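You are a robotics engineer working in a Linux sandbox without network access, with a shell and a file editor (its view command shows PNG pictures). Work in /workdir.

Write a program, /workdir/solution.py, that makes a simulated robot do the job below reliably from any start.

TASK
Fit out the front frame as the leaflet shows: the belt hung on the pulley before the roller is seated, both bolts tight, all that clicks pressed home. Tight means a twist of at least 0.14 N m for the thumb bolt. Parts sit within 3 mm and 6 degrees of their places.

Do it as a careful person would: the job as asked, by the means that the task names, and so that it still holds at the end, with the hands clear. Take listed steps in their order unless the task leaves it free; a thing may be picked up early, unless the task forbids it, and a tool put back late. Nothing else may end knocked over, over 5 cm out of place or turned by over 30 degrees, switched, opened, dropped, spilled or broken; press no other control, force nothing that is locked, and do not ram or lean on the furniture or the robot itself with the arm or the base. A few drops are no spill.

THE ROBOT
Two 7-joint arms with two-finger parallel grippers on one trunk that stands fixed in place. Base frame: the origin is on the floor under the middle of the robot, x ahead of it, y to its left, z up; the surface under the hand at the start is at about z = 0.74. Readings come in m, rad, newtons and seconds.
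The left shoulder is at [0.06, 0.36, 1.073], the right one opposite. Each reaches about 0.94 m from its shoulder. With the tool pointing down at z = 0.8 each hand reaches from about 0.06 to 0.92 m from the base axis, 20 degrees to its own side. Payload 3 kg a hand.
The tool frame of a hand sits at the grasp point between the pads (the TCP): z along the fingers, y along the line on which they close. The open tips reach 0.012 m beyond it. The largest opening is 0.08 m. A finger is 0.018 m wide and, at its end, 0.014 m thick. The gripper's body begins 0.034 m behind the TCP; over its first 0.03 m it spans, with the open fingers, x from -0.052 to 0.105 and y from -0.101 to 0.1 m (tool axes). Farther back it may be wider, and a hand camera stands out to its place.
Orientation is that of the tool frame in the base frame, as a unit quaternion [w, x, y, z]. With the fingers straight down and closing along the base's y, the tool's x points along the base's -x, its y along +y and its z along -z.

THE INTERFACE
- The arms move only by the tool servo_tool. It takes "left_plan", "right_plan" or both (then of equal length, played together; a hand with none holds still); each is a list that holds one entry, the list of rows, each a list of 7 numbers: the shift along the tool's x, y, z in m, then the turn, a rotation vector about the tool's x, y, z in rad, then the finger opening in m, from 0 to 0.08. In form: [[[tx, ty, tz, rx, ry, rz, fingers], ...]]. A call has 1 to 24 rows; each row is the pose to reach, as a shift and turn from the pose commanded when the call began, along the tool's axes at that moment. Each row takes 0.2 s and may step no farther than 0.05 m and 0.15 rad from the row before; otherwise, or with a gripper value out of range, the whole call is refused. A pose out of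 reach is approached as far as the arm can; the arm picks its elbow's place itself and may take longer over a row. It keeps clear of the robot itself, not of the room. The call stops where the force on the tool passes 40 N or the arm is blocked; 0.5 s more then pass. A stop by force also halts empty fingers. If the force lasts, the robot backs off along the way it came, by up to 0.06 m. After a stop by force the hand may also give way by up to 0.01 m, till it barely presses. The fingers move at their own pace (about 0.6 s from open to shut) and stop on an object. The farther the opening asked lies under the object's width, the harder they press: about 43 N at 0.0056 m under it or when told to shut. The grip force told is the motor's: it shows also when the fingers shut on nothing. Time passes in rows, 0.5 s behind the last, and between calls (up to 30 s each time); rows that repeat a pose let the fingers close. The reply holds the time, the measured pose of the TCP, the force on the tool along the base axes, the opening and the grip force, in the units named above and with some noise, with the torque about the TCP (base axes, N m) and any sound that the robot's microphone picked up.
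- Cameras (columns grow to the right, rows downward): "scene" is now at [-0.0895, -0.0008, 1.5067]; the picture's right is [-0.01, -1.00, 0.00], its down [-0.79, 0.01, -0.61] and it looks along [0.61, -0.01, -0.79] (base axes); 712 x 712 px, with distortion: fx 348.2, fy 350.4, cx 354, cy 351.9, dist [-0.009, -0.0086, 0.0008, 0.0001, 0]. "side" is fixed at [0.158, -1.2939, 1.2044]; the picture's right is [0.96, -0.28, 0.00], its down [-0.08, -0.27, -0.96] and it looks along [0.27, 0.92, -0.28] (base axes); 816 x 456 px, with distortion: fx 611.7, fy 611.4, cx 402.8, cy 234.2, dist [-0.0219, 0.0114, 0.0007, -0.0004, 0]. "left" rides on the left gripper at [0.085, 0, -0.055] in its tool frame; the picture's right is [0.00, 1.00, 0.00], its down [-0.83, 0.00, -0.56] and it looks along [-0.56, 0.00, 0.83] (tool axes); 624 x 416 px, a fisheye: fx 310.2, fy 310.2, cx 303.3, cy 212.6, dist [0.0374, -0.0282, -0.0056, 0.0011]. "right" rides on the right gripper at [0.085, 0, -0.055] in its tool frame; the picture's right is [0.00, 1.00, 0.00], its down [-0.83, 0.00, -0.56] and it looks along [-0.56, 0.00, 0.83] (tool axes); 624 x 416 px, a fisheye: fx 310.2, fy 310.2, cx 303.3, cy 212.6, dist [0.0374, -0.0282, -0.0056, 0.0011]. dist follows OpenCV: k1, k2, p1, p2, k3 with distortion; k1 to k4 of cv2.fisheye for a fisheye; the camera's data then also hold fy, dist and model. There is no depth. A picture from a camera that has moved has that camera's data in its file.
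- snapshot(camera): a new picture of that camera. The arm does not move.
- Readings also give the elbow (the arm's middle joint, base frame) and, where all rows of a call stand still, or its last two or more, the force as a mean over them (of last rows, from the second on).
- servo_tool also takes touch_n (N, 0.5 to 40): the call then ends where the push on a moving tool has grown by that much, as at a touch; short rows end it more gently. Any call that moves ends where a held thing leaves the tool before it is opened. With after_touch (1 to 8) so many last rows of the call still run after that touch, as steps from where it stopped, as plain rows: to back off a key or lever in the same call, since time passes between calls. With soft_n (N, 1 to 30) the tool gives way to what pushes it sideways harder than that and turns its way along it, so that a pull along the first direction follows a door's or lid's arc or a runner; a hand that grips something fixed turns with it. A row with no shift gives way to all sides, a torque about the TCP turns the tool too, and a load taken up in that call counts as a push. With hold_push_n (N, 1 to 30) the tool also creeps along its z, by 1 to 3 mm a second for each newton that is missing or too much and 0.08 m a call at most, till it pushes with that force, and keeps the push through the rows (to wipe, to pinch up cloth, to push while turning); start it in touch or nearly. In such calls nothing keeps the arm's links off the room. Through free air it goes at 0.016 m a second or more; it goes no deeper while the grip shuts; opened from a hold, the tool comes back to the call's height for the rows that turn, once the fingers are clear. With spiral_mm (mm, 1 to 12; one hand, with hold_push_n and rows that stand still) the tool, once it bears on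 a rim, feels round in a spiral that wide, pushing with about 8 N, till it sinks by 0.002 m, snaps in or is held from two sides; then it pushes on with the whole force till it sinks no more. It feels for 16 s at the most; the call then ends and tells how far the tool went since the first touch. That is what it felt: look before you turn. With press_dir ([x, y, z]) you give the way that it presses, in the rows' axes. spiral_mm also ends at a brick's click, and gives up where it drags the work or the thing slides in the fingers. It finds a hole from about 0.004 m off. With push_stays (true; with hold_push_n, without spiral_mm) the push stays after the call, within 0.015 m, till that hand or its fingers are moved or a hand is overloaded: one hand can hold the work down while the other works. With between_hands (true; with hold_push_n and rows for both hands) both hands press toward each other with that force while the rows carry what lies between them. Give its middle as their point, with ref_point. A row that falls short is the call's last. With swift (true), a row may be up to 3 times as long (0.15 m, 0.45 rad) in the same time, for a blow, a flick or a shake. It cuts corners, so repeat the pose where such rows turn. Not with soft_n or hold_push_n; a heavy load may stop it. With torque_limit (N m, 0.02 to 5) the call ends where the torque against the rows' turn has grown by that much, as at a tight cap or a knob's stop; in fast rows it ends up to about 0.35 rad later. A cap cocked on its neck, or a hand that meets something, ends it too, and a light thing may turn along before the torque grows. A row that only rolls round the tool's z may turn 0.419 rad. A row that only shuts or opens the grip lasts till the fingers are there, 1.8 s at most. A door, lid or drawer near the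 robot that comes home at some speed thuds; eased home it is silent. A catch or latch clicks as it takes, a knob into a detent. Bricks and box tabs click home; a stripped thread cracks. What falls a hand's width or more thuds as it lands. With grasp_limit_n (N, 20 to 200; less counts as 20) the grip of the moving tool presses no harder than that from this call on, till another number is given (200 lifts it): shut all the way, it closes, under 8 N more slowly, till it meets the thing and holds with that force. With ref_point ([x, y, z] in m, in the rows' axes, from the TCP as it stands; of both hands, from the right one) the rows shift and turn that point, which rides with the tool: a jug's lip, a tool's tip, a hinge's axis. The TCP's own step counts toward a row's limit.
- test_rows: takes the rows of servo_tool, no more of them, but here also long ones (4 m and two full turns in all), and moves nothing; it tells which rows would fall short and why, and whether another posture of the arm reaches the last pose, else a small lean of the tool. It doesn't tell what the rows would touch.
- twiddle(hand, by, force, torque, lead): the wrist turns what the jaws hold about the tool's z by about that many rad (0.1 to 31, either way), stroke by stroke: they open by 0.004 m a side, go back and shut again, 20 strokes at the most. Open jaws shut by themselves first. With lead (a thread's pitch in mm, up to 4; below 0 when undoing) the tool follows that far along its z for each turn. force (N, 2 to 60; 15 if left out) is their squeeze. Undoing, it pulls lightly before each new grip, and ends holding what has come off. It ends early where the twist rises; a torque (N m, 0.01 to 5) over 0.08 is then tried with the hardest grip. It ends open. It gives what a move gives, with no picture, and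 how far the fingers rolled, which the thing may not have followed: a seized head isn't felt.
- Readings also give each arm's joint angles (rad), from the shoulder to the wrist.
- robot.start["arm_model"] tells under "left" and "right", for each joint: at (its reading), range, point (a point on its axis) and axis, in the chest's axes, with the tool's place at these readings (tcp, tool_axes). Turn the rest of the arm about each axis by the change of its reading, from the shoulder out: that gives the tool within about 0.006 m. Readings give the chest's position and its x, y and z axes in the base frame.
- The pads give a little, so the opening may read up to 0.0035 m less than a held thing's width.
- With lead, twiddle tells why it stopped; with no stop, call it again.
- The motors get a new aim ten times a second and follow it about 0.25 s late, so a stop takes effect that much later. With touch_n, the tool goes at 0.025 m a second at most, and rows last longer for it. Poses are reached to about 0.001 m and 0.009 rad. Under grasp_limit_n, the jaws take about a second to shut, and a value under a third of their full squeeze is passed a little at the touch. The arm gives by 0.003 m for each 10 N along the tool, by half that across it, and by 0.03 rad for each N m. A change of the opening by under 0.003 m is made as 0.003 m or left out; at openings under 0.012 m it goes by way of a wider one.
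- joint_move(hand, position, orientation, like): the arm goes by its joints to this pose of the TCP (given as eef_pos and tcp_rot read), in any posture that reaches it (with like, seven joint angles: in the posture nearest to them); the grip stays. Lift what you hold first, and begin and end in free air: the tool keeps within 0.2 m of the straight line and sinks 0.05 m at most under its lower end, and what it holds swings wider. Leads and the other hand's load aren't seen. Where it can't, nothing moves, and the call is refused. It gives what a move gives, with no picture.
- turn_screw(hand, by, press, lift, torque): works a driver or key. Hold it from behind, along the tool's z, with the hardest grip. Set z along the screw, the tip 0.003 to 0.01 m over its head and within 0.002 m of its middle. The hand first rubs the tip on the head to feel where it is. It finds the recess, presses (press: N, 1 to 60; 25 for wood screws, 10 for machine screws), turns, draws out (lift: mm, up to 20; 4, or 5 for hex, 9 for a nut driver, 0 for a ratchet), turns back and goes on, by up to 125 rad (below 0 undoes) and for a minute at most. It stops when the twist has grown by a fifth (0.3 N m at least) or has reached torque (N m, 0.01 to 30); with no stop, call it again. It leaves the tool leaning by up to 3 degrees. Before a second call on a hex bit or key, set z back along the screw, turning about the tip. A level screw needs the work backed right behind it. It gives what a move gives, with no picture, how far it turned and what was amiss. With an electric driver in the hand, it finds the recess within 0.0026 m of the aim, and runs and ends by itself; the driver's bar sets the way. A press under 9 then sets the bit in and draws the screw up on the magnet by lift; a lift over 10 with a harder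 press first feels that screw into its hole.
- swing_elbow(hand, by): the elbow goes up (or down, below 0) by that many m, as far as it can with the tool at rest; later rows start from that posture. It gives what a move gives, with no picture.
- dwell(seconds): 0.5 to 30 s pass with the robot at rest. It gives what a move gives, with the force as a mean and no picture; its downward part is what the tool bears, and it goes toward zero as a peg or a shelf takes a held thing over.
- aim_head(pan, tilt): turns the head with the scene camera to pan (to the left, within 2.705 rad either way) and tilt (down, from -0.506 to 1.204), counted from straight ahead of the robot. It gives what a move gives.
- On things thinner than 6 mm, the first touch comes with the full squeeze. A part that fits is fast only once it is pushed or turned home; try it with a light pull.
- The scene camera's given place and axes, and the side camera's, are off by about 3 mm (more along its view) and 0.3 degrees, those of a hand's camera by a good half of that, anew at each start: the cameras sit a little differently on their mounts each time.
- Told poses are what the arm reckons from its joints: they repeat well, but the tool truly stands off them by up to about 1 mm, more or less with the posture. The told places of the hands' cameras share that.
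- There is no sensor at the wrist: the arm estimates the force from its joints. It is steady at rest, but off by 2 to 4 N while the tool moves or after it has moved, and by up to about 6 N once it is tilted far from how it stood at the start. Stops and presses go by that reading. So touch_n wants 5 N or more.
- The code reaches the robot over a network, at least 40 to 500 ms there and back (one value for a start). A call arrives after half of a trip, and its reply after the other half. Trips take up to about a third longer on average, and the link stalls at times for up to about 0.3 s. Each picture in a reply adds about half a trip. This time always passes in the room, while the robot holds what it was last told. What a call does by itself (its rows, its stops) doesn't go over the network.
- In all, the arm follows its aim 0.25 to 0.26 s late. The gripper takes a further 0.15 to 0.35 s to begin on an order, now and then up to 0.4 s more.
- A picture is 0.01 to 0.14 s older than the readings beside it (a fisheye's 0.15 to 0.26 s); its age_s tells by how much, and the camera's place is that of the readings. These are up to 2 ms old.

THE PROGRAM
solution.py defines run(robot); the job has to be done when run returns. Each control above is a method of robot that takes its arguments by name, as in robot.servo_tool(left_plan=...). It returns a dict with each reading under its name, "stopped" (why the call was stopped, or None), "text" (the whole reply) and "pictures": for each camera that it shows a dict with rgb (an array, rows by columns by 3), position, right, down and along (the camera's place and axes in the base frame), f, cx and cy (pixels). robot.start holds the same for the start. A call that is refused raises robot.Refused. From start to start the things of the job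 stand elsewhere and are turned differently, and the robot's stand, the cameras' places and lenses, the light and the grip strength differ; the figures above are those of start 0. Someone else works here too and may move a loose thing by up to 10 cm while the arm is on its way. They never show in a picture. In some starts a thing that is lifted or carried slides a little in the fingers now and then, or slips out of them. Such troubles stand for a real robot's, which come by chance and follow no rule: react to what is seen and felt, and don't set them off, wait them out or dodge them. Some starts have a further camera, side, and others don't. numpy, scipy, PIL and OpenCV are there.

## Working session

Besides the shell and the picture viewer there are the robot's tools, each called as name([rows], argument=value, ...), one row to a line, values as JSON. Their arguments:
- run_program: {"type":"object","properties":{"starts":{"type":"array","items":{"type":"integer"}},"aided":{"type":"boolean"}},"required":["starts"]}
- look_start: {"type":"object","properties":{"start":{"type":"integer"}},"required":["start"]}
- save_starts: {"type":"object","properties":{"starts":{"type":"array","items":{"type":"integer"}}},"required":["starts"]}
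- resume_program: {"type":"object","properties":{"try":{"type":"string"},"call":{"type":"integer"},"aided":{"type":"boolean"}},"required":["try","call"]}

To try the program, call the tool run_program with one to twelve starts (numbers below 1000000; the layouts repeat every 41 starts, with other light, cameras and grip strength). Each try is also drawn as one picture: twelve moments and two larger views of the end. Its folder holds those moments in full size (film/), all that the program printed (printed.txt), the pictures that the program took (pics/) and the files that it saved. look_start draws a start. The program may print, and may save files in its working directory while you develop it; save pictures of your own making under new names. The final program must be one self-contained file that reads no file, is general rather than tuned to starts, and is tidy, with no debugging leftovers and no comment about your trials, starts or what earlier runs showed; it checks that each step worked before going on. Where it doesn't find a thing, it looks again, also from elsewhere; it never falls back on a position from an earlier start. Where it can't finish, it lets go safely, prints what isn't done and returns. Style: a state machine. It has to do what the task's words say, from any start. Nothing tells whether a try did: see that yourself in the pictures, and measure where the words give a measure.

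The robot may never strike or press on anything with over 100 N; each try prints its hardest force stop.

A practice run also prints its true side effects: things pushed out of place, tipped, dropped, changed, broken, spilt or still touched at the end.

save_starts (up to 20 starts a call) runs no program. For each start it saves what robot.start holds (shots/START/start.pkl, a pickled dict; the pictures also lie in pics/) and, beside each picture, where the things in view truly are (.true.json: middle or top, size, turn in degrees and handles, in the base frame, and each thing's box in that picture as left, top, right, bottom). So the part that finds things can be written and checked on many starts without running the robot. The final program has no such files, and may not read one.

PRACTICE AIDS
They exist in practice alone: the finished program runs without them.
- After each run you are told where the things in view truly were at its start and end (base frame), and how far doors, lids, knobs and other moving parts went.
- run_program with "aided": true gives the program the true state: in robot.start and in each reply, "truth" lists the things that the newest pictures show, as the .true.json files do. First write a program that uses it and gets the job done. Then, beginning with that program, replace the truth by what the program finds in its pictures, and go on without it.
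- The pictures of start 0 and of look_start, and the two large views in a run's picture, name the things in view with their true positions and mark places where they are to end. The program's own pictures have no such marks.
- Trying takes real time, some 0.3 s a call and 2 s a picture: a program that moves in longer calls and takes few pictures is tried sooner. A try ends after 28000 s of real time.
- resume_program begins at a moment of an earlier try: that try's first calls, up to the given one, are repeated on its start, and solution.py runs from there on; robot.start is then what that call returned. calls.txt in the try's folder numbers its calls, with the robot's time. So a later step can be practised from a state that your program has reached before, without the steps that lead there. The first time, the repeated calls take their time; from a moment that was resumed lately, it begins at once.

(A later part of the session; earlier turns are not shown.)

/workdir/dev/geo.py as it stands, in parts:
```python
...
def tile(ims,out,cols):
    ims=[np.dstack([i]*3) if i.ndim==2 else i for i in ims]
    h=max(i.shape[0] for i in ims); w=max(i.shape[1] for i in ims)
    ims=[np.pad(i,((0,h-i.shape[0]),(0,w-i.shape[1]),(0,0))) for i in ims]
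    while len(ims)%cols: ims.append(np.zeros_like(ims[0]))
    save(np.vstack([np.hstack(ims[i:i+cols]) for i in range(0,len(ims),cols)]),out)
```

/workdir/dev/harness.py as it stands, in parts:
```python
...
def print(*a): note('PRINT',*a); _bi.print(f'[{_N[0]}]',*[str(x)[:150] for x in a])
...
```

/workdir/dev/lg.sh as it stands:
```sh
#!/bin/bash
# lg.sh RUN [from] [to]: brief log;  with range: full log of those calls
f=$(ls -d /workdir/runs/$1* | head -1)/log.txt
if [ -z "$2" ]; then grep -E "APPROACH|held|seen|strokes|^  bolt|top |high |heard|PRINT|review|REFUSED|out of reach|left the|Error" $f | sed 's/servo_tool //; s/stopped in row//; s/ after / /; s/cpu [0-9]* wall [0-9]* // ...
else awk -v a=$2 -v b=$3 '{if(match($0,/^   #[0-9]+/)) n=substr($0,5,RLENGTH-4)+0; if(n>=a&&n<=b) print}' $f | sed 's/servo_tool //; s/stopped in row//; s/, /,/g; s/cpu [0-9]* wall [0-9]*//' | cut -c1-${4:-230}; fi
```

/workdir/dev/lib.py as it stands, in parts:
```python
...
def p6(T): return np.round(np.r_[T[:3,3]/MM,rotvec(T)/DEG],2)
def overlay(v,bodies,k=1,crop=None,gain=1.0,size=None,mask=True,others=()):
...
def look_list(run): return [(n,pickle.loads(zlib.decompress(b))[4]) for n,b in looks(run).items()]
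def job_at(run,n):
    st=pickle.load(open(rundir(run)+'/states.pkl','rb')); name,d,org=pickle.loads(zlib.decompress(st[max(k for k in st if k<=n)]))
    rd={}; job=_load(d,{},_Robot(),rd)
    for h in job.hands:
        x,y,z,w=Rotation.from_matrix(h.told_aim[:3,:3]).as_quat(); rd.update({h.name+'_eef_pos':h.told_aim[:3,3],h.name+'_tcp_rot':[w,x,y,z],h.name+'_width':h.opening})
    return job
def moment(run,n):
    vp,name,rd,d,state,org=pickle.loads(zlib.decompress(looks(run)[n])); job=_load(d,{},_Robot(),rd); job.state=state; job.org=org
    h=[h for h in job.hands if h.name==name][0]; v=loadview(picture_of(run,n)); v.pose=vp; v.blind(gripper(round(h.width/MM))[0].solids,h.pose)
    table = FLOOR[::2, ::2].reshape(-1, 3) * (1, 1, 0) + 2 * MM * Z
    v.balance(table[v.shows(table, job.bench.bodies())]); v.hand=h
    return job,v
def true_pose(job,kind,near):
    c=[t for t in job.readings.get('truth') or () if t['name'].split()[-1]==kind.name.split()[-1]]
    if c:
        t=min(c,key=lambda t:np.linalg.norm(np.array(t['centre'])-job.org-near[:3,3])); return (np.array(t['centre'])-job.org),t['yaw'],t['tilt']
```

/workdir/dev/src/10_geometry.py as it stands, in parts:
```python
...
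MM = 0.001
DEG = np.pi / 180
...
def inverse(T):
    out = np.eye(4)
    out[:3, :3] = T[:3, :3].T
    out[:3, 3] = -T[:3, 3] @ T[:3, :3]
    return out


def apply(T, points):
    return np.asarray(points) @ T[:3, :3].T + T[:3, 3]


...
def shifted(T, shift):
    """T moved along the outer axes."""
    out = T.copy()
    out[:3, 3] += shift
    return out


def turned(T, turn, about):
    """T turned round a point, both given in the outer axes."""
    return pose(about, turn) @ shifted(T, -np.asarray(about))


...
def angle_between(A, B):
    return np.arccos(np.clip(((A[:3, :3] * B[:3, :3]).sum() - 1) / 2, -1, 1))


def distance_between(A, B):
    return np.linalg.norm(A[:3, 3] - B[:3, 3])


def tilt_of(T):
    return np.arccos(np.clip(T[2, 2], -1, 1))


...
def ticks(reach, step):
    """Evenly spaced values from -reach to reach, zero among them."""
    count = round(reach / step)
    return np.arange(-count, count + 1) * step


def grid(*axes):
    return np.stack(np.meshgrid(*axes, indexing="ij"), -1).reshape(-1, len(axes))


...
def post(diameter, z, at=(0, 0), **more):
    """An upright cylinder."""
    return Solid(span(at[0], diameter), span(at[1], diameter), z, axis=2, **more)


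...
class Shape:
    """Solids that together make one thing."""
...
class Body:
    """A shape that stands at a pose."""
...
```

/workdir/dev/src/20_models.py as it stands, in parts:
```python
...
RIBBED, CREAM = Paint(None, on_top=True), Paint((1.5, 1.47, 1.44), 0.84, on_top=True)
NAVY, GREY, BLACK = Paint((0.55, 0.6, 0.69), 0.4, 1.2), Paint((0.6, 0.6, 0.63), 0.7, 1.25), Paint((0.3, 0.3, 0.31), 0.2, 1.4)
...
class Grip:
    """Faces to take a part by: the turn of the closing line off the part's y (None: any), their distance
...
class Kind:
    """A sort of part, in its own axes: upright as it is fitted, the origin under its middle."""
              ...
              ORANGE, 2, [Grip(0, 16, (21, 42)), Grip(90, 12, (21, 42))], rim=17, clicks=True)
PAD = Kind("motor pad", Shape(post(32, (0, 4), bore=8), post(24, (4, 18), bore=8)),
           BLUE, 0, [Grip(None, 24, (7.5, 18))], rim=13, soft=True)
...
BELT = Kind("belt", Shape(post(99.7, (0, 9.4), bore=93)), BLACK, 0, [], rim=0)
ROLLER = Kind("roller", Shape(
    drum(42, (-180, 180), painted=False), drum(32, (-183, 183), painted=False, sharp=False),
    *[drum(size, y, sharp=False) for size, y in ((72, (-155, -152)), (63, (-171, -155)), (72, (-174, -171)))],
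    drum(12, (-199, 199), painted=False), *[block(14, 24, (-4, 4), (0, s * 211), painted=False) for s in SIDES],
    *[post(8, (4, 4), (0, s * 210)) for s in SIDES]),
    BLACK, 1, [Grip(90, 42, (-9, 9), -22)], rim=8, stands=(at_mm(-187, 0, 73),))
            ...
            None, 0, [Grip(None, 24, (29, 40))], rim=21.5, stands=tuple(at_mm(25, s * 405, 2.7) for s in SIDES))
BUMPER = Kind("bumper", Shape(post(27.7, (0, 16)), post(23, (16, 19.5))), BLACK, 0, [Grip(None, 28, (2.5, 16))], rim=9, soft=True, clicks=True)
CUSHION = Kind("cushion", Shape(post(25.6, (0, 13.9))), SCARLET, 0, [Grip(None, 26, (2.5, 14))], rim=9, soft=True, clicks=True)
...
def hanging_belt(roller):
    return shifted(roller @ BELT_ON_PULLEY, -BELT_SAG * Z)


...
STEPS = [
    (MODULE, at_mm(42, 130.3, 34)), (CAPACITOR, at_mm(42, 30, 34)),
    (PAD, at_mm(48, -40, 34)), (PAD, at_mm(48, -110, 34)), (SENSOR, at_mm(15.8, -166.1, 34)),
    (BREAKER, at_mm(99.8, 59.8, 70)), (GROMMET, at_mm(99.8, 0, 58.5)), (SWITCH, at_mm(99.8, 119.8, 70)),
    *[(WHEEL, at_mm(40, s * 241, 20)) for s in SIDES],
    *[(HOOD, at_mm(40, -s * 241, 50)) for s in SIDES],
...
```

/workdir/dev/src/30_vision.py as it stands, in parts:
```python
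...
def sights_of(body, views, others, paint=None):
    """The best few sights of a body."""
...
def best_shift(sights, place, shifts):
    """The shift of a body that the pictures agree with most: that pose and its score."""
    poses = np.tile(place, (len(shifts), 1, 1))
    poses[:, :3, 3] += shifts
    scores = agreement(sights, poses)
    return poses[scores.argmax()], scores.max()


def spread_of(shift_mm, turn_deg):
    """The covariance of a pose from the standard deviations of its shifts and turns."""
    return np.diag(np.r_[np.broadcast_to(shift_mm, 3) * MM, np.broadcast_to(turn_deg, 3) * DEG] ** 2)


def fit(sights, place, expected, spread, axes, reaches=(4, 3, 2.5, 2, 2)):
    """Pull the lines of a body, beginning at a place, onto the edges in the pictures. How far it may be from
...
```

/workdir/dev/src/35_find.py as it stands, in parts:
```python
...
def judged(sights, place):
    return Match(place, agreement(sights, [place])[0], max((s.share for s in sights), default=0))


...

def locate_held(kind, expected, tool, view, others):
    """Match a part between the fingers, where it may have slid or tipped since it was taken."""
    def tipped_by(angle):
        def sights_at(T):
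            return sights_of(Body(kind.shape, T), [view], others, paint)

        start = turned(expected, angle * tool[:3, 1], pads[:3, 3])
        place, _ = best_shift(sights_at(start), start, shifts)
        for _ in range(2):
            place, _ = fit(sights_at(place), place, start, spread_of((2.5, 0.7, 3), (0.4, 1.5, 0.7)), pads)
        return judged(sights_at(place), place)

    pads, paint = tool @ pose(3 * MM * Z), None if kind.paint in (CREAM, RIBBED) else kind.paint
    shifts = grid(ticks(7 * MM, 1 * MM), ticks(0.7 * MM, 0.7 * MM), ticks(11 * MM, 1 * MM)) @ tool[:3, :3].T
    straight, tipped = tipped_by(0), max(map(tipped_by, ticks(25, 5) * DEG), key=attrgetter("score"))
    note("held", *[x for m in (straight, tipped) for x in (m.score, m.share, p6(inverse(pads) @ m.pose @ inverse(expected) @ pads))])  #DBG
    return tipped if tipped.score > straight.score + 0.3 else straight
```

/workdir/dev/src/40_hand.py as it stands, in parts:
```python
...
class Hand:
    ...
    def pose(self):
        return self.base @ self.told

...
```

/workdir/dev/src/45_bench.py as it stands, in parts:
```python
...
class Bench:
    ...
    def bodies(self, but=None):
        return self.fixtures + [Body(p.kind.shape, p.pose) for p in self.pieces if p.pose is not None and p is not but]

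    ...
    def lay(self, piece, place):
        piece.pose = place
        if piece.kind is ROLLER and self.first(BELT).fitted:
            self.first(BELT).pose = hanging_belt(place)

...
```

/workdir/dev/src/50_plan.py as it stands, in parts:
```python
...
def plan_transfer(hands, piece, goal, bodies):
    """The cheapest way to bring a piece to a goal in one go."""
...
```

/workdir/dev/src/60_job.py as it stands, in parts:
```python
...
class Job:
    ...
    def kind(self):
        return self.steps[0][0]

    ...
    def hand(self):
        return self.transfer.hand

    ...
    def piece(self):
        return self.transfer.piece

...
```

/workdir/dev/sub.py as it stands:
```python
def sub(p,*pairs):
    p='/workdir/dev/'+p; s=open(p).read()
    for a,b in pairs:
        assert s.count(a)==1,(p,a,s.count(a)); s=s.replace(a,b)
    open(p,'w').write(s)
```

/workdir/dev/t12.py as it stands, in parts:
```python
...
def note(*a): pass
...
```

```bash
cd /workdir/dev; ls /workdir/runs/018_start13*; ./lg.sh 018_start13 143 180 200; ls /workdir/runs/018_start13*/film
```

```text
calls.txt
film
film.png
log.txt
looks.pkl
pics
printed.txt
solution.py
states.pkl
   #143 left rows=24 t=404 p=[-100.0,653.9,353.1] F=[-1,0,0] w=79.8 g=0 
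   #144 left rows=4 t=406 p=[-99.9,653.9,353.1] F=[-1,0,0] w=79.8 g=0 
   #145 test_rows right rows=5 every row is in reach
   #146 right rows=24 t=411 p=[-76.8,62.4,169.0] F=[0,1,1] w=80.0 g=0 
   #147 right rows=10 t=414 p=[-225.2,214.8,100.5] F=[-1,1,1] w=80.0 g=0 
   #148 snapshot right  
      TRUE cord grommet [-203.0,202.0,11.0] yaw -10.00 tilt 0 [0.74,0.762]
  seen [0.7,0.6,0.0,-0.0,-0.0,-1.6] 1.76 0.97
== GRASP cord grommet after #148 try 1 
   #149 right rows=24 touch_n=8 t=420 p=[-209.1,206.3,31.5] F=[-1,1,1] w=59.0 g=0 
   #150 right rows=6 touch_n=8 t=422 p=[-203.9,203.4,30.1] F=[1,2,1] w=59.0 g=0 
   #151 right rows=6 t=424 p=[-203.9,203.5,30.1] F=[1,2,1] w=35.8 g=32 
PRINT cord grommet,grasp: the fingers closed to 36 mm
== RECOVER cord grommet after #151 try 1 
   #152 right rows=5 t=426 p=[-203.9,203.5,30.1] F=[1,2,1] w=50.8 g=0 
   #153 right rows=15 t=430 p=[-204.1,203.0,142.1] F=[0,0,0] w=50.8 g=0 
== CHOOSE cord grommet after #153 try 2 
== SEARCH cord grommet after #153 try 3 
   #154 right rows=24 t=436 p=[-19.5,-499.9,315.8] F=[-1,2,1] w=50.8 g=0 
   #155 right rows=9 t=438 p=[-99.0,-624.3,352.8] F=[1,2,1] w=50.8 g=0 
   #156 test_rows left rows=3 every row is in reach
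   #157 left rows=19 t=443 p=[-170.3,276.5,195.9] F=[-1,0,0] w=79.8 g=0 
   #158 snapshot left  
  search 1 0.40 ['cord grommet']
   #159 test_rows left rows=3 every row is in reach
   #160 left rows=15 t=448 p=[-75.4,223.3,164.8] F=[0,0,0] w=79.8 g=0 
   #161 snapshot left  
  search 2 0.24 ['cord grommet']
   #162 left rows=20 t=454 p=[-99.7,654.0,353.8] F=[-1,-1,0] w=79.8 g=0 
   #163 test_rows right rows=4 every row is in reach
   #164 right rows=24 t=460 p=[77.7,14.0,222.1] F=[1,2,2] w=79.7 g=0 
   #165 right rows=9 t=463 p=[9.0,172.4,194.9] F=[1,2,1] w=79.7 g=0 
   #166 snapshot right  
  search 3 0.17 ['cord grommet']
  match cord grommet [-197.5,200.8,0.1,0.0,-0.0,62.7] 1.31 1.00 True
== CHOOSE cord grommet after #166 try 3 
== APPROACH cord grommet after #166 try 4  | right cost 11.83 piece [-197.5,200.8,0.1,0.0,-0.0,62.7] hold [1.6,9.2,27.7,-30.2,41.3,67.8] open 55.19 way 4 aside
   #167 test_rows right rows=4 every row is in reach
   #168 right rows=15 t=475 p=[-222.6,224.2,98.9] F=[0,2,0] w=79.7 g=0 
   #169 snapshot right  
      TRUE cord grommet [-197.0,201.0,11.0] yaw -27.00 tilt 0 [0.74,0.762]
  seen [-0.1,-0.7,-0.0,-0.0,-0.0,0.1] 1.74 0.80
== GRASP cord grommet after #169 try 4 
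   #170 right rows=24 touch_n=8 t=482 p=[-209.3,210.5,30.3] F=[-2,2,1] w=54.7 g=0 
   #171 right rows=6 touch_n=8 t=484 p=[-204.4,206.1,28.2] F=[-2,2,2] w=54.7 g=0 
   #172 right rows=6 t=486 p=[-204.5,206.2,28.2] F=[-1,2,2] w=35.3 g=33 
PRINT cord grommet,grasp: the fingers closed to 35 mm
== RECOVER cord grommet after #172 try 4 
PRINT SKIPPED cord grommet
== CHOOSE switch after #172 try 0 
== APPROACH switch after #172 try 1  | left cost 5.46 piece [-192.3,273.9,0.2,-0.0,-0.0,60.6] hold [2.2,0.0,23.7,0.0,48.0,0.0] open 40.00 way 2 
   #173 right rows=24 t=488 p=[-204.1,204.7,117.8] F=[1,1,-2] w=27.8 g=0  5 (right hand): the held thing left the tool; the commanded pose is now the measured one
PRINT switch,approach:  5 (right hand): the held thing left the tool; the commanded pose is now the measured one
== RECOVER switch after #173 try 1 
   #174 left rows=5 t=490 p=[-99.9,654.0,353.8] F=[-1,0,0] w=79.8 g=0 
   #175 left rows=4 t=491 p=[-99.9,654.0,353.8] F=[-1,0,0] w=79.8 g=0 
== CHOOSE switch after #175 try 2 
== SEARCH switch after #175 try 3 
   #176 right rows=24 t=498 p=[-8.8,-471.9,303.7] F=[-1,2,2] w=0.0 g=23 
   #177 right rows=10 t=500 p=[-100.0,-624.1,352.7] F=[2,1,1] w=0.0 g=23 
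   #178 test_rows left rows=3 every row is in reach
   #179 left rows=17 t=504 p=[-76.1,336.3,164.9] F=[0,0,0] w=79.8 g=0 
   #180 snapshot left  
  review cord grommet [-196.9,200.3,0.0,-0.0,-0.0,62.7] 0.05 0.80
  search 1 0.34 ['cord grommet','switch']
00_0s.png
01_46s.png
02_105s.png
03_233s.png
04_370s.png
05_576s.png
06_805s.png
07_1005s.png
08_1239s.png
09_1703s.png
10_2105s.png
11_2591s.png
```

View /workdir/runs/018_start13/film.png

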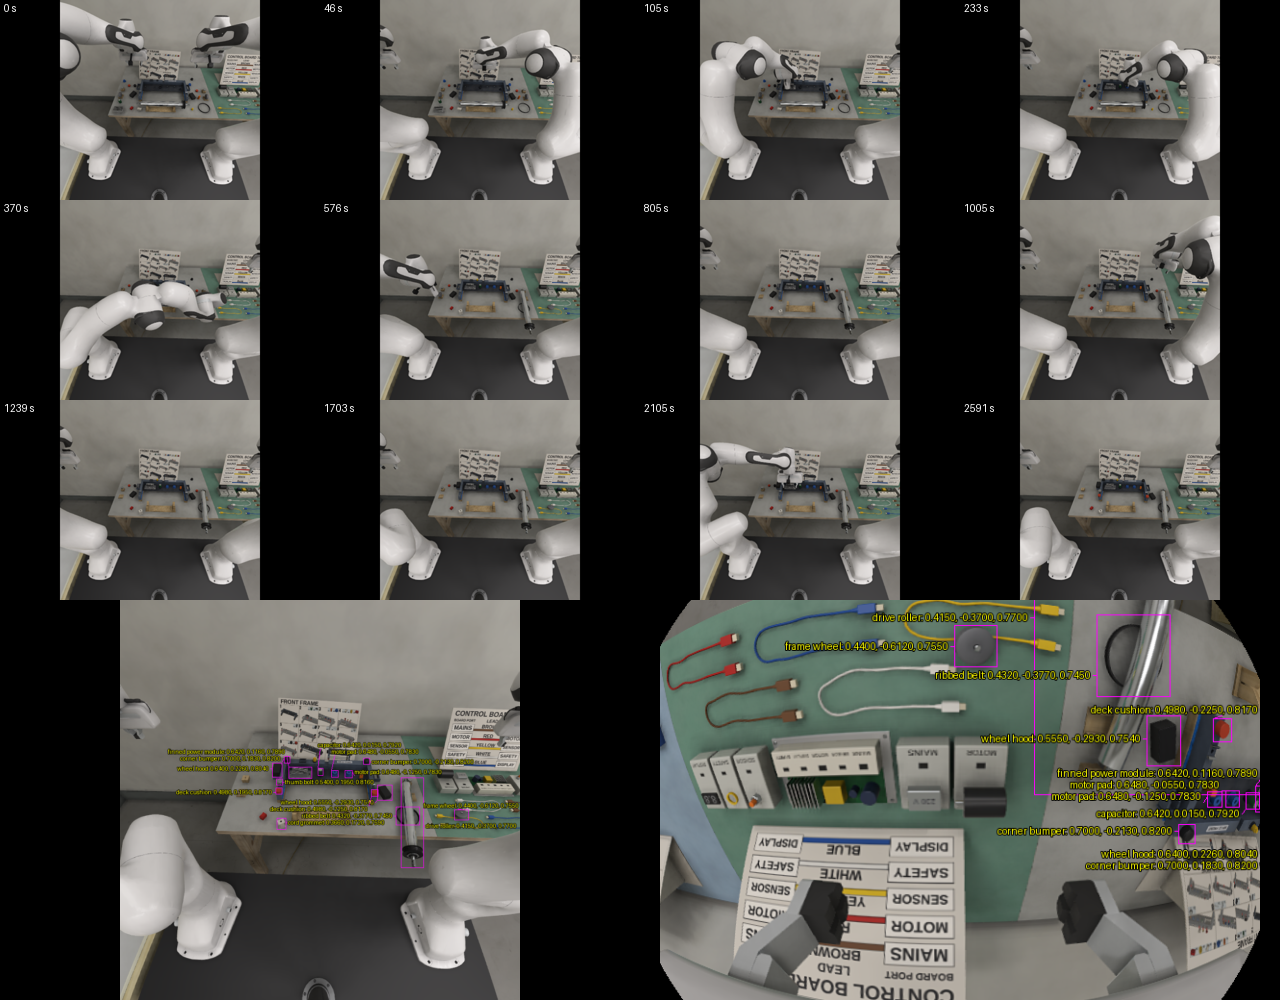

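```bash
cd /workdir/dev; cat t12.py; cat > t13.py <<'E'
from lib import *
import lib; lib.note=lambda *a:0
ims=[]
for run in ('018_start13','018_start3','018_start6'):
  for n,st in look_list(run):
    if st!='CARRY': continue
    j=job_at(run,n-1)
    if j.kind not in (PAD,BUMPER): continue
    job,v=moment(run,n); k=job.kind; T=job.held; tp=true_pose(job,k,T)
    m=locate_held(k,T,job.hand.pose,v,job.bench.bodies())
    print(run,n,k.name,p6(T)[:3],p6(m.pose)[:3],tp and (tp[0]/MM,tp[2]))
    if len(ims)<12: ims.append(overlay(v,[Body(k.shape,T)],2.4,apply(T,k.shape.centre),1.5,(400,330),mask=False))
tile(ims,'/tmp/a.png',4)
E
OMP_NUM_THREADS=1 python t13.py
```

```text
from lib import *
import collections
def note(*a): pass
def one(a):
    run,n=a; job,v=moment(run,n); k=job.piece.kind
    if job.transfer.aside: return
    t=true_pose(job,k,job.held); m=locate_held(k,job.held,job.hand.pose,v,job.bench.bodies())
    c=lambda T: apply(T,k.shape.centre)
    if t is None or np.linalg.norm(t[0]-c(job.held))>.03: return k.name,f'{run[9:]}#{n}',None,(c(m.pose)-c(job.held))/MM,m.score,0,angle_between(m.pose,job.held)/DEG
    return k.name,f'{run[9:]}#{n}',(c(job.held)-t[0])/MM,(c(m.pose)-t[0])/MM,m.score,t[2],tilt_of(m.pose)/DEG
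from multiprocessing import Pool
jobs=[(os.path.basename(d),n) for d in sorted(glob.glob(f'/workdir/runs/{sys.argv[1]}*')) for n,s in look_list(os.path.basename(d)) if s=='CARRY']
R=[r for r in Pool(2).map(one,jobs) if r]; D=collections.defaultdict(list)
for r in R: D[r[0]].append(r)
for k,v in D.items():
    w=[r for r in v if r[2] is not None]
    if w:
        a,b=np.array([r[2] for r in w]),np.array([r[3] for r in w])
        print(k,len(w),'nominal xy %.1f z %.1f | seen xy %.1f z %.1f score %.2f'%(np.median(np.hypot(*a.T[:2])),np.median(a[:,2]),np.median(np.hypot(*b.T[:2])),np.median(b[:,2]),np.median([r[4] for r in w])))
        for r in w:
            if max(np.abs(r[2]).max(),np.abs(r[3]).max())>2.5 or abs(r[5]-r[6])>3: print('    ',r[1],r[2].round(1),r[3].round(1),'%.2f tilt %d/%.0f'%r[4:])
    else: print(k,'shift',*[f'{r[1]}:{np.linalg.norm(r[3]):.1f}/{r[6]:.0f}' for r in v])
018_start13 74 motor pad [ 48.66 -40.56  58.32] [ 43.82 -38.35  58.03] (array([ 47., -40.,  69.]), 0)
018_start13 96 motor pad [  45.19 -110.7    59.73] [  47.89 -110.93   59.88] (array([  46., -109.,   70.]), 0)
018_start13 885 bumper [ 99.96 197.82  91.34] [ 98.96 197.97  87.97] (array([ 99., 198.,  98.]), 0)
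018_start13 924 bumper [ 100.82 -197.16   91.82] [ 104.08 -194.12   87.77] (array([ 101., -197.,  101.]), 0)
018_start3 126 motor pad [ 48.8  -40.06  59.09] [ 50.88 -39.86  59.68] (array([ 50., -40.,  69.]), 1)
018_start3 481 bumper [ 99.95 198.51  91.56] [ 98.38 195.33  89.36] (array([ 99., 198., 101.]), 0)
018_start3 518 bumper [  99.37 -198.21   90.94] [  98.72 -193.63   87.65] (array([ 100., -198.,  101.]), 0)
018_start6 88 motor pad [ 48.5  -39.93  57.89] [ 49.76 -38.77  57.97] (array([ 48., -40.,  68.]), 0)
018_start6 109 motor pad [  49.2  -109.75   57.99] [  50.37 -110.55   58.76] (array([  49., -110.,   69.]), 0)
018_start6 417 bumper [ 99.39 197.84  90.7 ] [ 98.8  193.46  87.41] (array([100., 198., 101.]), 0)
018_start6 437 bumper [101.36 197.5   90.24] [100.23 192.4   87.46] (array([101., 193.,  96.]), 21)
018_start6 474 bumper [  99.34 -198.75   90.06] [  99.53 -198.4    90.06] (array([ 100., -198.,  100.]), 0)
```

View /tmp/a.png

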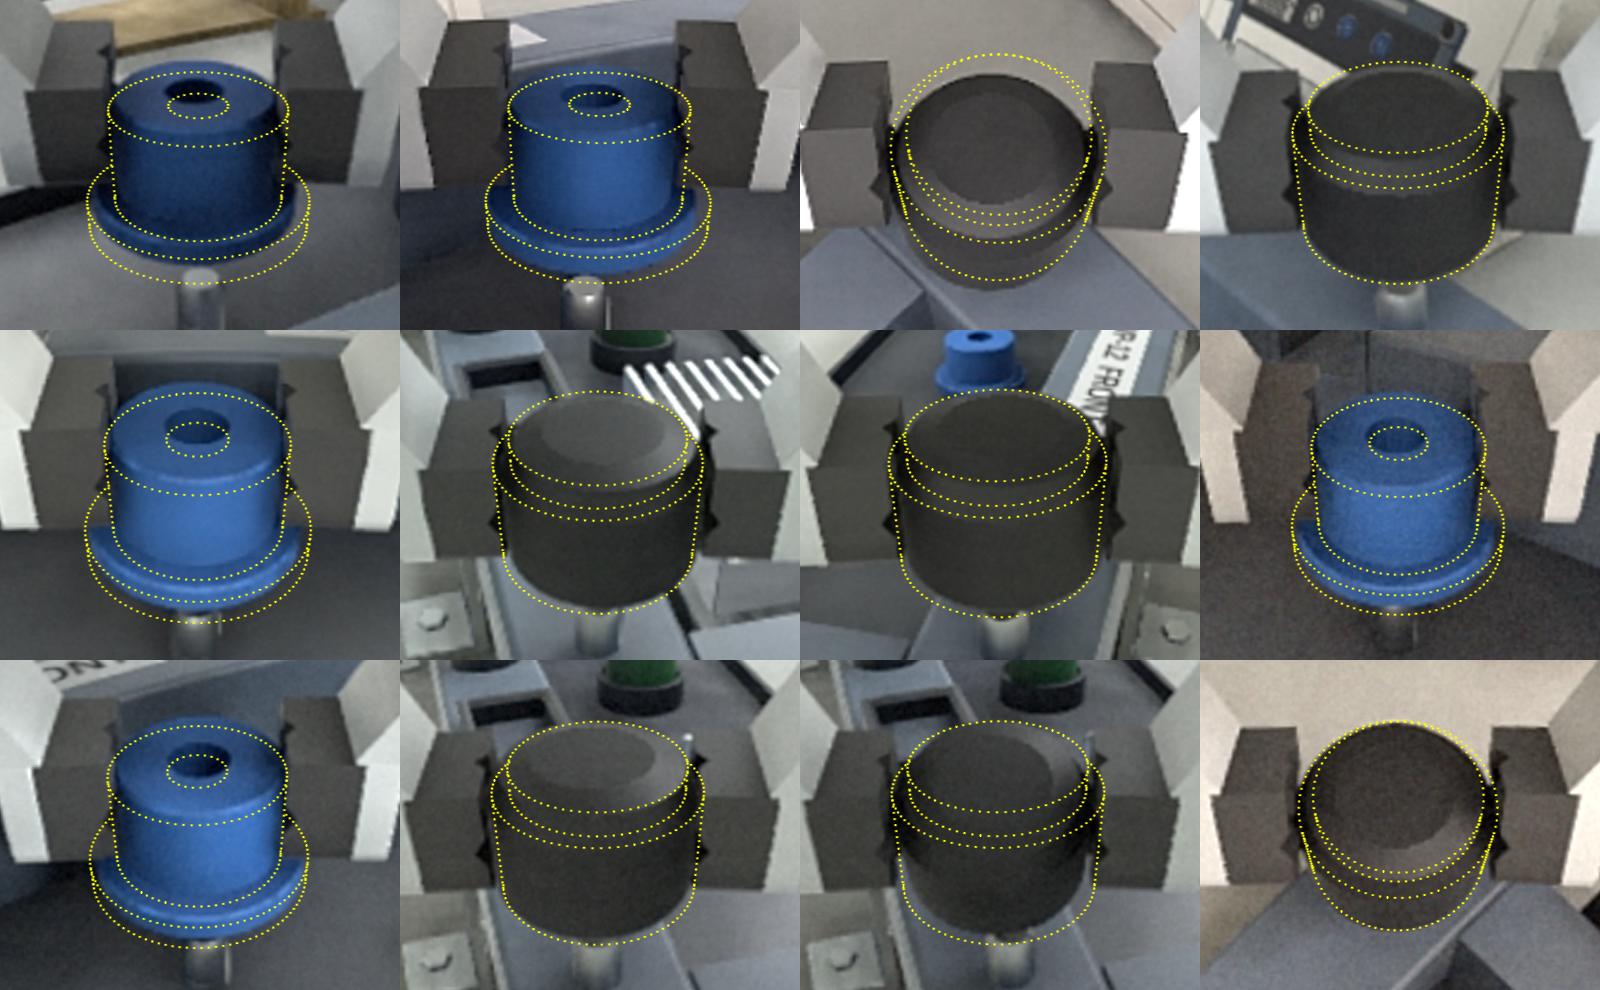

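```bash
cd /workdir/dev; python - <<'E'
from sub import sub
sub('src/20_models.py',
('Shape(post(32, (0, 4), bore=8), post(24, (4, 18), bore=8))','Shape(post(29.8, (0, 3.5), bore=8), post(23.6, (3.5, 17.8), bore=8))'),
('''BUMPER = Kind("bumper", Shape(post(27.7, (0, 16)), post(23, (16, 19.5))), BLACK, 0, [Grip(None, 28, (2.5, 16))], rim=9, soft=True, clicks=True)''',
'''BUMPER = Kind("bumper", Shape(post(27.7, (0, 15.5)), post(22, (15.5, 18.8), sharp=False), post(18.5, (18.8, 19.8))),
              BLACK, 0, [Grip(None, 28, (2.5, 16))], rim=9, soft=True, clicks=True)'''))
sub('t12.py',('def note(*a): pass','import lib; lib.note=lambda *a:0'))
sub('t10.py',('def note(*a): pass','import lib; lib.note=lambda *a:0'))
E
OMP_NUM_THREADS=1 python t12.py 018 | cut -c1-200
```

```text
power module 10 nominal xy 0.9 z 0.2 | seen xy 0.4 z 0.4 score 1.94
     16#37 [-2.9  0.2  0.2] [-2.6  0.9 -0.1] 1.29 tilt 0/0
capacitor 12 nominal xy 1.6 z 0.2 | seen xy 0.8 z 0.4 score 1.58
motor pad 20 nominal xy 1.1 z -0.8 | seen xy 0.7 z 0.6 score 1.52
sensor shift 10#140:1.0/1 11#139:1.9/0 12#118:0.8/0 13#117:1.5/2 14#150:1.4/1 5#149:1.0/1 6#128:0.9/0 7#146:1.3/0 8#126:0.3/0 9#143:1.6/1
breaker shift 10#156:1.5/2 13#135:1.9/0 14#170:2.1/2 16#123:2.3/0 3#166:1.2/2 5#165:0.8/1 6#144:0.8/0 8#144:2.4/1
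cord grommet 7 nominal xy 1.7 z -0.3 | seen xy 1.0 z -1.2 score 2.06
     16#143 [ 2.9 -0.4 -0.3] [-1.5  0.5 -1.2] 1.78 tilt 1/1
     3#185 [-1.2  0.2 -4. ] [ 0.7  0.4 -0.5] 2.32 tilt 0/1
wheel 17 nominal xy 1.0 z 0.5 | seen xy 1.3 z 1.3 score 0.74
     10#209 [ 0.2 -1.   4.4] [-7.6 -0.5 -2.2] 0.48 tilt 1/1
     11#189 [ 0.3 -0.7  1. ] [-8.2 -0.3 -5.6] 0.55 tilt 1/1
     6#181 [ 0.6  0.4 -0.5] [-0.8 -0.3  3.6] 0.72 tilt 1/0
     8#235 [-0.5 -1.8  3. ] [ 2.  -0.6  2.1] 1.15 tilt 0/0
     8#255 [-1.6 -0.3  0.4] [-9.  -0.6 -4.5] 0.92 tilt 1/2
hood 22 nominal xy 1.0 z -0.1 | seen xy 0.4 z 0.1 score 1.48
     12#206 [-1.2 -0.1 -0.4] [-0.4  4.1 -0.6] 1.23 tilt 0/2
     12#228 [-0.3  7.3  2.3] [ 0.1 -0.8 -2.5] 1.89 tilt 11/19
     14#317 [ 1.2 -1.  -4.4] [ 0.5 -0.6  0.2] 1.36 tilt 167/14
     5#267 [2.7 1.2 3.2] [ 0.1 -0.2  0.5] 1.70 tilt 1/1
thumb bolt 11 nominal xy 1.2 z -0.1 | seen xy 1.5 z -0.3 score 1.56
     13#804 [ 1.4 -1.  -0.5] [-4.5 -1.8  8.9] 1.32 tilt 0/1
bumper 24 nominal xy 1.0 z 0.1 | seen xy 1.7 z -0.6 score 1.24
     10#464 [-1.1 -0.1  0.2] [-2.2 -5.1 -2.6] 1.36 tilt 0/0
     11#526 [ 0.3  0.  -1.5] [ 1.5 -3.1 -8. ] 1.39 tilt 0/2
     12#603 [ 1.1 -1.4 -1.6] [ 0.7 -2.7 -0.7] 1.41 tilt 0/1
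     13#885 [ 1.  -0.2  3.2] [ 0.4  0.5 -1.1] 1.34 tilt 0/3
     3#518 [-0.6 -0.2 -0.2] [-0.7  2.7 -1.6] 1.09 tilt 0/0
     5#491 [-0.  -0.3  0.1] [-0.1 -4.4 -2.1] 1.36 tilt 1/0
     6#417 [-0.6 -0.2 -0.4] [-0.6 -2.7 -1.8] 1.04 tilt 0/0
     6#437 [0.3 4.5 4.1] [0.1 1.8 3.7] 0.94 tilt 21/0
cushion 21 nominal xy 1.1 z -1.2 | seen xy 0.6 z 0.1 score 1.82
     12#624 [ 4.  -0.7 -2.1] [ 1.1 -0.3 -0.8] 1.69 tilt 1/0
belt 11 nominal xy 1.1 z -0.0 | seen xy 0.5 z -0.1 score 1.68
     5#283 [-0.8 -3.3 -4. ] [-0.2 -0.5 -0.1] 1.63 tilt 94/93
     9#508 [ 0.4 -1.9 -2.6] [-0.2 -0.4  0.2] 1.64 tilt 90/90
switch shift 14#208:0.5/0 16#167:1.2/1 5#197:0.8/0 8#207:2.2/1 9#257:7.8/1
```

```bash
cd /workdir/dev; python - <<'E'
from sub import sub
s=open('src/35_find.py').read()
a=s.index('def locate_held')
s=s[:a]+'''def locate_held(kind, expected, tool, view, others):
    """Match a part between the fingers. That it has slid or tipped there is believed only on clear evidence."""
    def sights_at(T):
        return sights_of(Body(kind.shape, T), [view], others, None if kind.paint in (CREAM, RIBBED) else kind.paint)

    def refined(start):
        place = start
        for _ in range(2):
            place, _ = fit(sights_at(place), place, start, spread_of((0.7, 0.5, 0.25), (0.3, 0.7, 0.5)), pads)
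        return judged(sights_at(place), place)

    def slid(angle):
        start = turned(expected, angle * tool[:3, 1], pads[:3, 3])
        return refined(best_shift(sights_at(start), start, shifts @ tool[:3, :3].T)[0])

    pads, shifts = tool @ pose(3 * MM * Z), grid(ticks(6, 1), ticks(0.7, 0.7), ticks(6, 1)) * MM
    shifts = shifts[np.linalg.norm(shifts, axis=1) < 6.2 * MM]
    matches = [refined(expected), slid(0), max(map(slid, ticks(25, 5) * DEG), key=attrgetter("score"))]
    note("held", *[x for m in matches for x in (m.score, np.array(p6(inverse(pads) @ m.pose @ inverse(expected) @ pads))[[0, 2, 4]].tolist())])  #DBG
    locate_held.dbg = matches  #DBG
    return matches[np.argmax([match.score - doubt for match, doubt in zip(matches, (0, 0.3, 0.5))])]
'''
open('src/35_find.py','w').write(s)
E
cat > t12.py <<'E'
from lib import *
import collections
import lib; lib.note=lambda *a:0
def one(a):
    run,n=a; job,v=moment(run,n); k=job.piece.kind
    if job.transfer.aside: return
    t=true_pose(job,k,job.held); m=locate_held(k,job.held,job.hand.pose,v,job.bench.bodies()); ms=locate_held.dbg
    c=lambda T: apply(T,k.shape.centre); sc=' '.join('%.2f'%x.score for x in ms); ch=[x is m for x in ms].index(True); gain=max(ms[1].score,ms[2].score-.2)-ms[0].score
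    if t is None or np.linalg.norm(t[0]-c(job.held))>.03: return k.name,f'{run[9:]}#{n}',None,(c(m.pose)-c(job.held))/MM,sc,0,angle_between(m.pose,job.held)/DEG,ch,gain
    return k.name,f'{run[9:]}#{n}',(c(job.held)-t[0])/MM,(c(m.pose)-t[0])/MM,sc,t[2],tilt_of(m.pose)/DEG,ch,gain
from multiprocessing import Pool
jobs=[(os.path.basename(d),n) for d in sorted(glob.glob(f'/workdir/runs/{sys.argv[1]}*')) for n,s in look_list(os.path.basename(d)) if s=='CARRY']
R=[r for r in Pool(2).map(one,jobs) if r]; D=collections.defaultdict(list)
for r in R: D[r[0]].append(r)
for k,v in D.items():
    w=[r for r in v if r[2] is not None]
    if w:
        a,b=np.array([r[2] for r in w]),np.array([r[3] for r in w])
        print(k,len(w),'nominal xy %.1f z %.1f | seen xy %.1f z %.1f'%(np.median(np.hypot(*a.T[:2])),np.median(a[:,2]),np.median(np.hypot(*b.T[:2])),np.median(b[:,2])))
        for r in w:
            if max(np.abs(r[2]).max(),np.abs(r[3]).max())>2.5 or abs(r[5]-r[6])>3 or r[7] or r[8]>.2: print('    ',r[1],r[2].round(1),r[3].round(1),'%s tilt %d/%.0f ch %d'%r[4:8])
    else: print(k,'shift',*[f'{r[1]}:{np.linalg.norm(r[3]):.1f}/{r[6]:.0f} {r[4]}' for r in v if r[8]>.15])
E
OMP_NUM_THREADS=1 python t12.py 018 | cut -c1-200
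```

```text
power module 10 nominal xy 0.9 z 0.2 | seen xy 0.3 z 0.2
     10#57 [ 0.7 -0.6  0.7] [-0.4  0.1  0.5] 1.40 2.04 2.04 tilt 0/0 ch 1
     13#33 [ 1.6 -0.6  1.2] [ 0.3 -0.6  0.7] 1.20 1.68 1.68 tilt 0/0 ch 1
     16#37 [-2.9  0.2  0.2] [-2.6  0.8  0. ] 1.31 1.30 1.32 tilt 0/0 ch 0
capacitor 12 nominal xy 1.6 z 0.2 | seen xy 0.9 z 0.3
     11#61 [ 0.6 -2.2  0.1] [ 1.3 -1.1 -1.7] 1.14 1.68 1.68 tilt 0/1 ch 1
     14#79 [-0.1  0.6 -0.7] [ 0.2 -0.5  0.2] 1.15 1.59 1.59 tilt 0/1 ch 1
motor pad 20 nominal xy 1.1 z -0.8 | seen xy 0.5 z -0.3
     13#74 [ 1.7 -0.6 -1.8] [-0.2 -0.  -0.4] 1.06 1.44 1.53 tilt 0/0 ch 1
     16#101 [-2.   1.1 -1.9] [-0.3  0.1  0. ] 0.98 1.57 1.57 tilt 1/1 ch 1
     3#126 [-1.2 -0.1 -1. ] [ 0.6 -0.1  0. ] 1.26 1.60 1.60 tilt 1/0 ch 1
     6#109 [ 0.2  0.2 -2.1] [-0.3  0.4 -0. ] 1.18 1.56 1.56 tilt 0/0 ch 1
sensor shift
breaker shift 14#170:3.0/0 0.78 1.50 1.50 8#144:5.0/0 0.65 1.12 1.12
cord grommet 7 nominal xy 1.7 z -0.3 | seen xy 1.1 z -1.0
     16#143 [ 2.9 -0.4 -0.3] [-1.7  0.6 -1.3] -0.03 1.78 1.78 tilt 1/0 ch 1
     3#185 [-1.2  0.2 -4. ] [ 1.3  0.2 -1.3] 0.37 2.36 2.36 tilt 0/1 ch 1
     8#187 [-0.6 -1.8  0.6] [ 1.  -0.6 -3.2] 1.71 2.20 2.20 tilt 1/0 ch 1
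wheel 17 nominal xy 1.0 z 0.5 | seen xy 0.5 z 0.5
     10#209 [ 0.2 -1.   4.4] [-0.3 -0.7  4.4] 0.41 0.47 0.60 tilt 1/0 ch 0
     3#226 [-0.1 -0.4 -1.3] [ 0.3 -0.  -1.4] 0.62 0.84 0.84 tilt 0/0 ch 0
     8#235 [-0.5 -1.8  3. ] [-1.2 -1.3  3.1] 0.85 1.08 1.11 tilt 0/0 ch 0
hood 22 nominal xy 1.0 z -0.1 | seen xy 0.5 z 0.1
     12#228 [-0.3  7.3  2.3] [0.2 1.9 3.6] 0.80 1.66 1.66 tilt 11/1 ch 1
     14#317 [ 1.2 -1.  -4.4] [ 1.4 -1.8 -4.1] 0.98 1.00 1.36 tilt 167/1 ch 0
     5#267 [2.7 1.2 3.2] [ 0.  -0.2  0.6] 0.74 1.69 1.69 tilt 1/1 ch 1
thumb bolt 11 nominal xy 1.2 z -0.1 | seen xy 0.9 z -0.1
     11#422 [-0.6 -1.3 -0.3] [ 1.7 -2.4 -1.2] 1.20 1.51 1.51 tilt 0/1 ch 1
     5#425 [-0.2  1.2 -1. ] [ 0.7 -0.6 -0.1] 0.51 1.50 1.50 tilt 1/0 ch 1
     7#451 [-0.7 -0.2 -0.1] [ 0.6 -0.6 -0.2] 1.25 1.62 1.62 tilt 1/0 ch 1
bumper 24 nominal xy 1.0 z 0.1 | seen xy 1.1 z -0.0
     12#603 [ 1.1 -1.4 -1.6] [ 0.8 -2.8 -0.8] 1.42 1.45 1.52 tilt 0/1 ch 0
     13#885 [ 1.  -0.2  3.2] [-0.1 -0.7  3.7] 1.23 1.23 1.47 tilt 0/1 ch 0
     6#437 [0.3 4.5 4.1] [0.  3.9 4.3] 0.87 0.97 1.06 tilt 21/0 ch 0
cushion 21 nominal xy 1.1 z -1.2 | seen xy 0.9 z -0.7
     12#624 [ 4.  -0.7 -2.1] [ 2.8 -0.8 -2.1] 1.72 1.71 1.71 tilt 1/1 ch 0
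     16#495 [ 0.9 -0.9 -1.6] [-0.9 -0.4 -0.2] 0.73 1.68 1.68 tilt 1/1 ch 1
     3#501 [ 2.   0.9 -1.9] [ 0.3 -0.5 -0.9] 1.13 1.67 1.69 tilt 0/0 ch 1
     5#525 [ 0.9  2.1 -0.5] [-0.2 -0.3  0.4] 1.03 1.66 1.76 tilt 0/0 ch 1
belt 11 nominal xy 1.1 z -0.0 | seen xy 0.7 z 0.2
     3#276 [-0.4  0.7  1.4] [ 0.4 -3.1  0.2] 0.80 1.74 1.75 tilt 89/90 ch 1
     5#283 [-0.8 -3.3 -4. ] [ 0.2 -0.7  0.4] 0.63 1.59 1.59 tilt 94/91 ch 1
     6#250 [-0.1  1.1  0.6] [ 0.2 -3.1  0.4] 1.25 1.67 1.67 tilt 90/90 ch 1
     9#508 [ 0.4 -1.9 -2.6] [-0.3 -0.4  0.2] 1.01 1.64 1.64 tilt 90/90 ch 1
switch shift 16#167:0.6/1 1.37 1.56 1.56
```

```bash
cd /workdir/dev; cat > hard.py <<'E'
"""collect hard picks from first-CHOOSE states -> /tmp/hard.pkl (run, call, step index)"""
from lib import *
import lib; lib.note=lambda *a:0
FIRST=[('017_start1',20),('017_start2',25)]+[(f'018_start{a}',b) for a,b in ((3,23),(5,23),(6,29),(7,30),(8,26),(9,29),(10,26),(11,29),(12,23),(13,23),(14,24),(16,27))]
def upto(run,n,i):
    job=job_at(run,n); bench=job.bench
    for h in job.hands: h.told_aim=inverse(h.base)@h.rest; h.failed_at=[]
    for j,(kind,seat) in enumerate(STEPS):
        ps=[p for p in bench.pieces if p.kind is kind and p.pose is not None and not p.fitted]
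        if kind is BELT: seat=hanging_belt(ROLLER.stands[0])
        p=min(ps,key=lambda p:distance_between(p.pose,seat))
        if j==i: return job,p,shifted(seat,kind.let_go*MM*Z)
        p.fitted=True; bench.lay(p,seat)
def scan(a):
    out=[]; line=a[0][4:]
    for i,(kind,_) in enumerate(STEPS):
        if kind is BELT: continue
        job,p,goal=upto(*a,i); t=time.time()
        tf=plan_transfer(job.hands,p,goal,job.bench.bodies(p))
        if tf.cost>9: line+=f' {kind.name.split()[-1]}:{tf.cost:.0f}({time.time()-t:.0f}s)'; out.append((*a,i,tf.cost))
    print(line,flush=True); return out
if __name__=='__main__':
    from multiprocessing import Pool
    pickle.dump(sum(Pool(2).map(scan,FIRST,1),[]),open('/workdir/dev/hard.pkl','wb'))
E
OMP_NUM_THREADS=1 python hard.py
```

```text
start1 module:inf(0s) sensor:11(1s)
start2 switch:inf(0s) hood:inf(1s) cushion:12(11s)
start3 module:inf(0s) sensor:inf(1s) switch:inf(1s) cushion:12(8s)
start5 module:inf(0s) grommet:inf(1s)
start6 module:inf(0s) switch:inf(1s)
start8 module:inf(0s) grommet:inf(1s)
start7 breaker:inf(4s) grommet:inf(1s) switch:inf(1s)
start9 module:inf(0s) hood:10(1s) cushion:inf(7s)
start10 module:inf(1s) switch:inf(1s) cushion:14(8s)
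start12 breaker:inf(4s) grommet:inf(1s) switch:13(1s) cushion:14(3s)
start11 breaker:inf(4s) grommet:inf(1s) hood:inf(2s) bumper:inf(4s) cushion:13(9s)
start13 grommet:inf(2s) hood:11(1s) hood:12(1s)
start14 module:inf(0s) bumper:15(8s)
start16 sensor:inf(1s) hood:10(1s)
```

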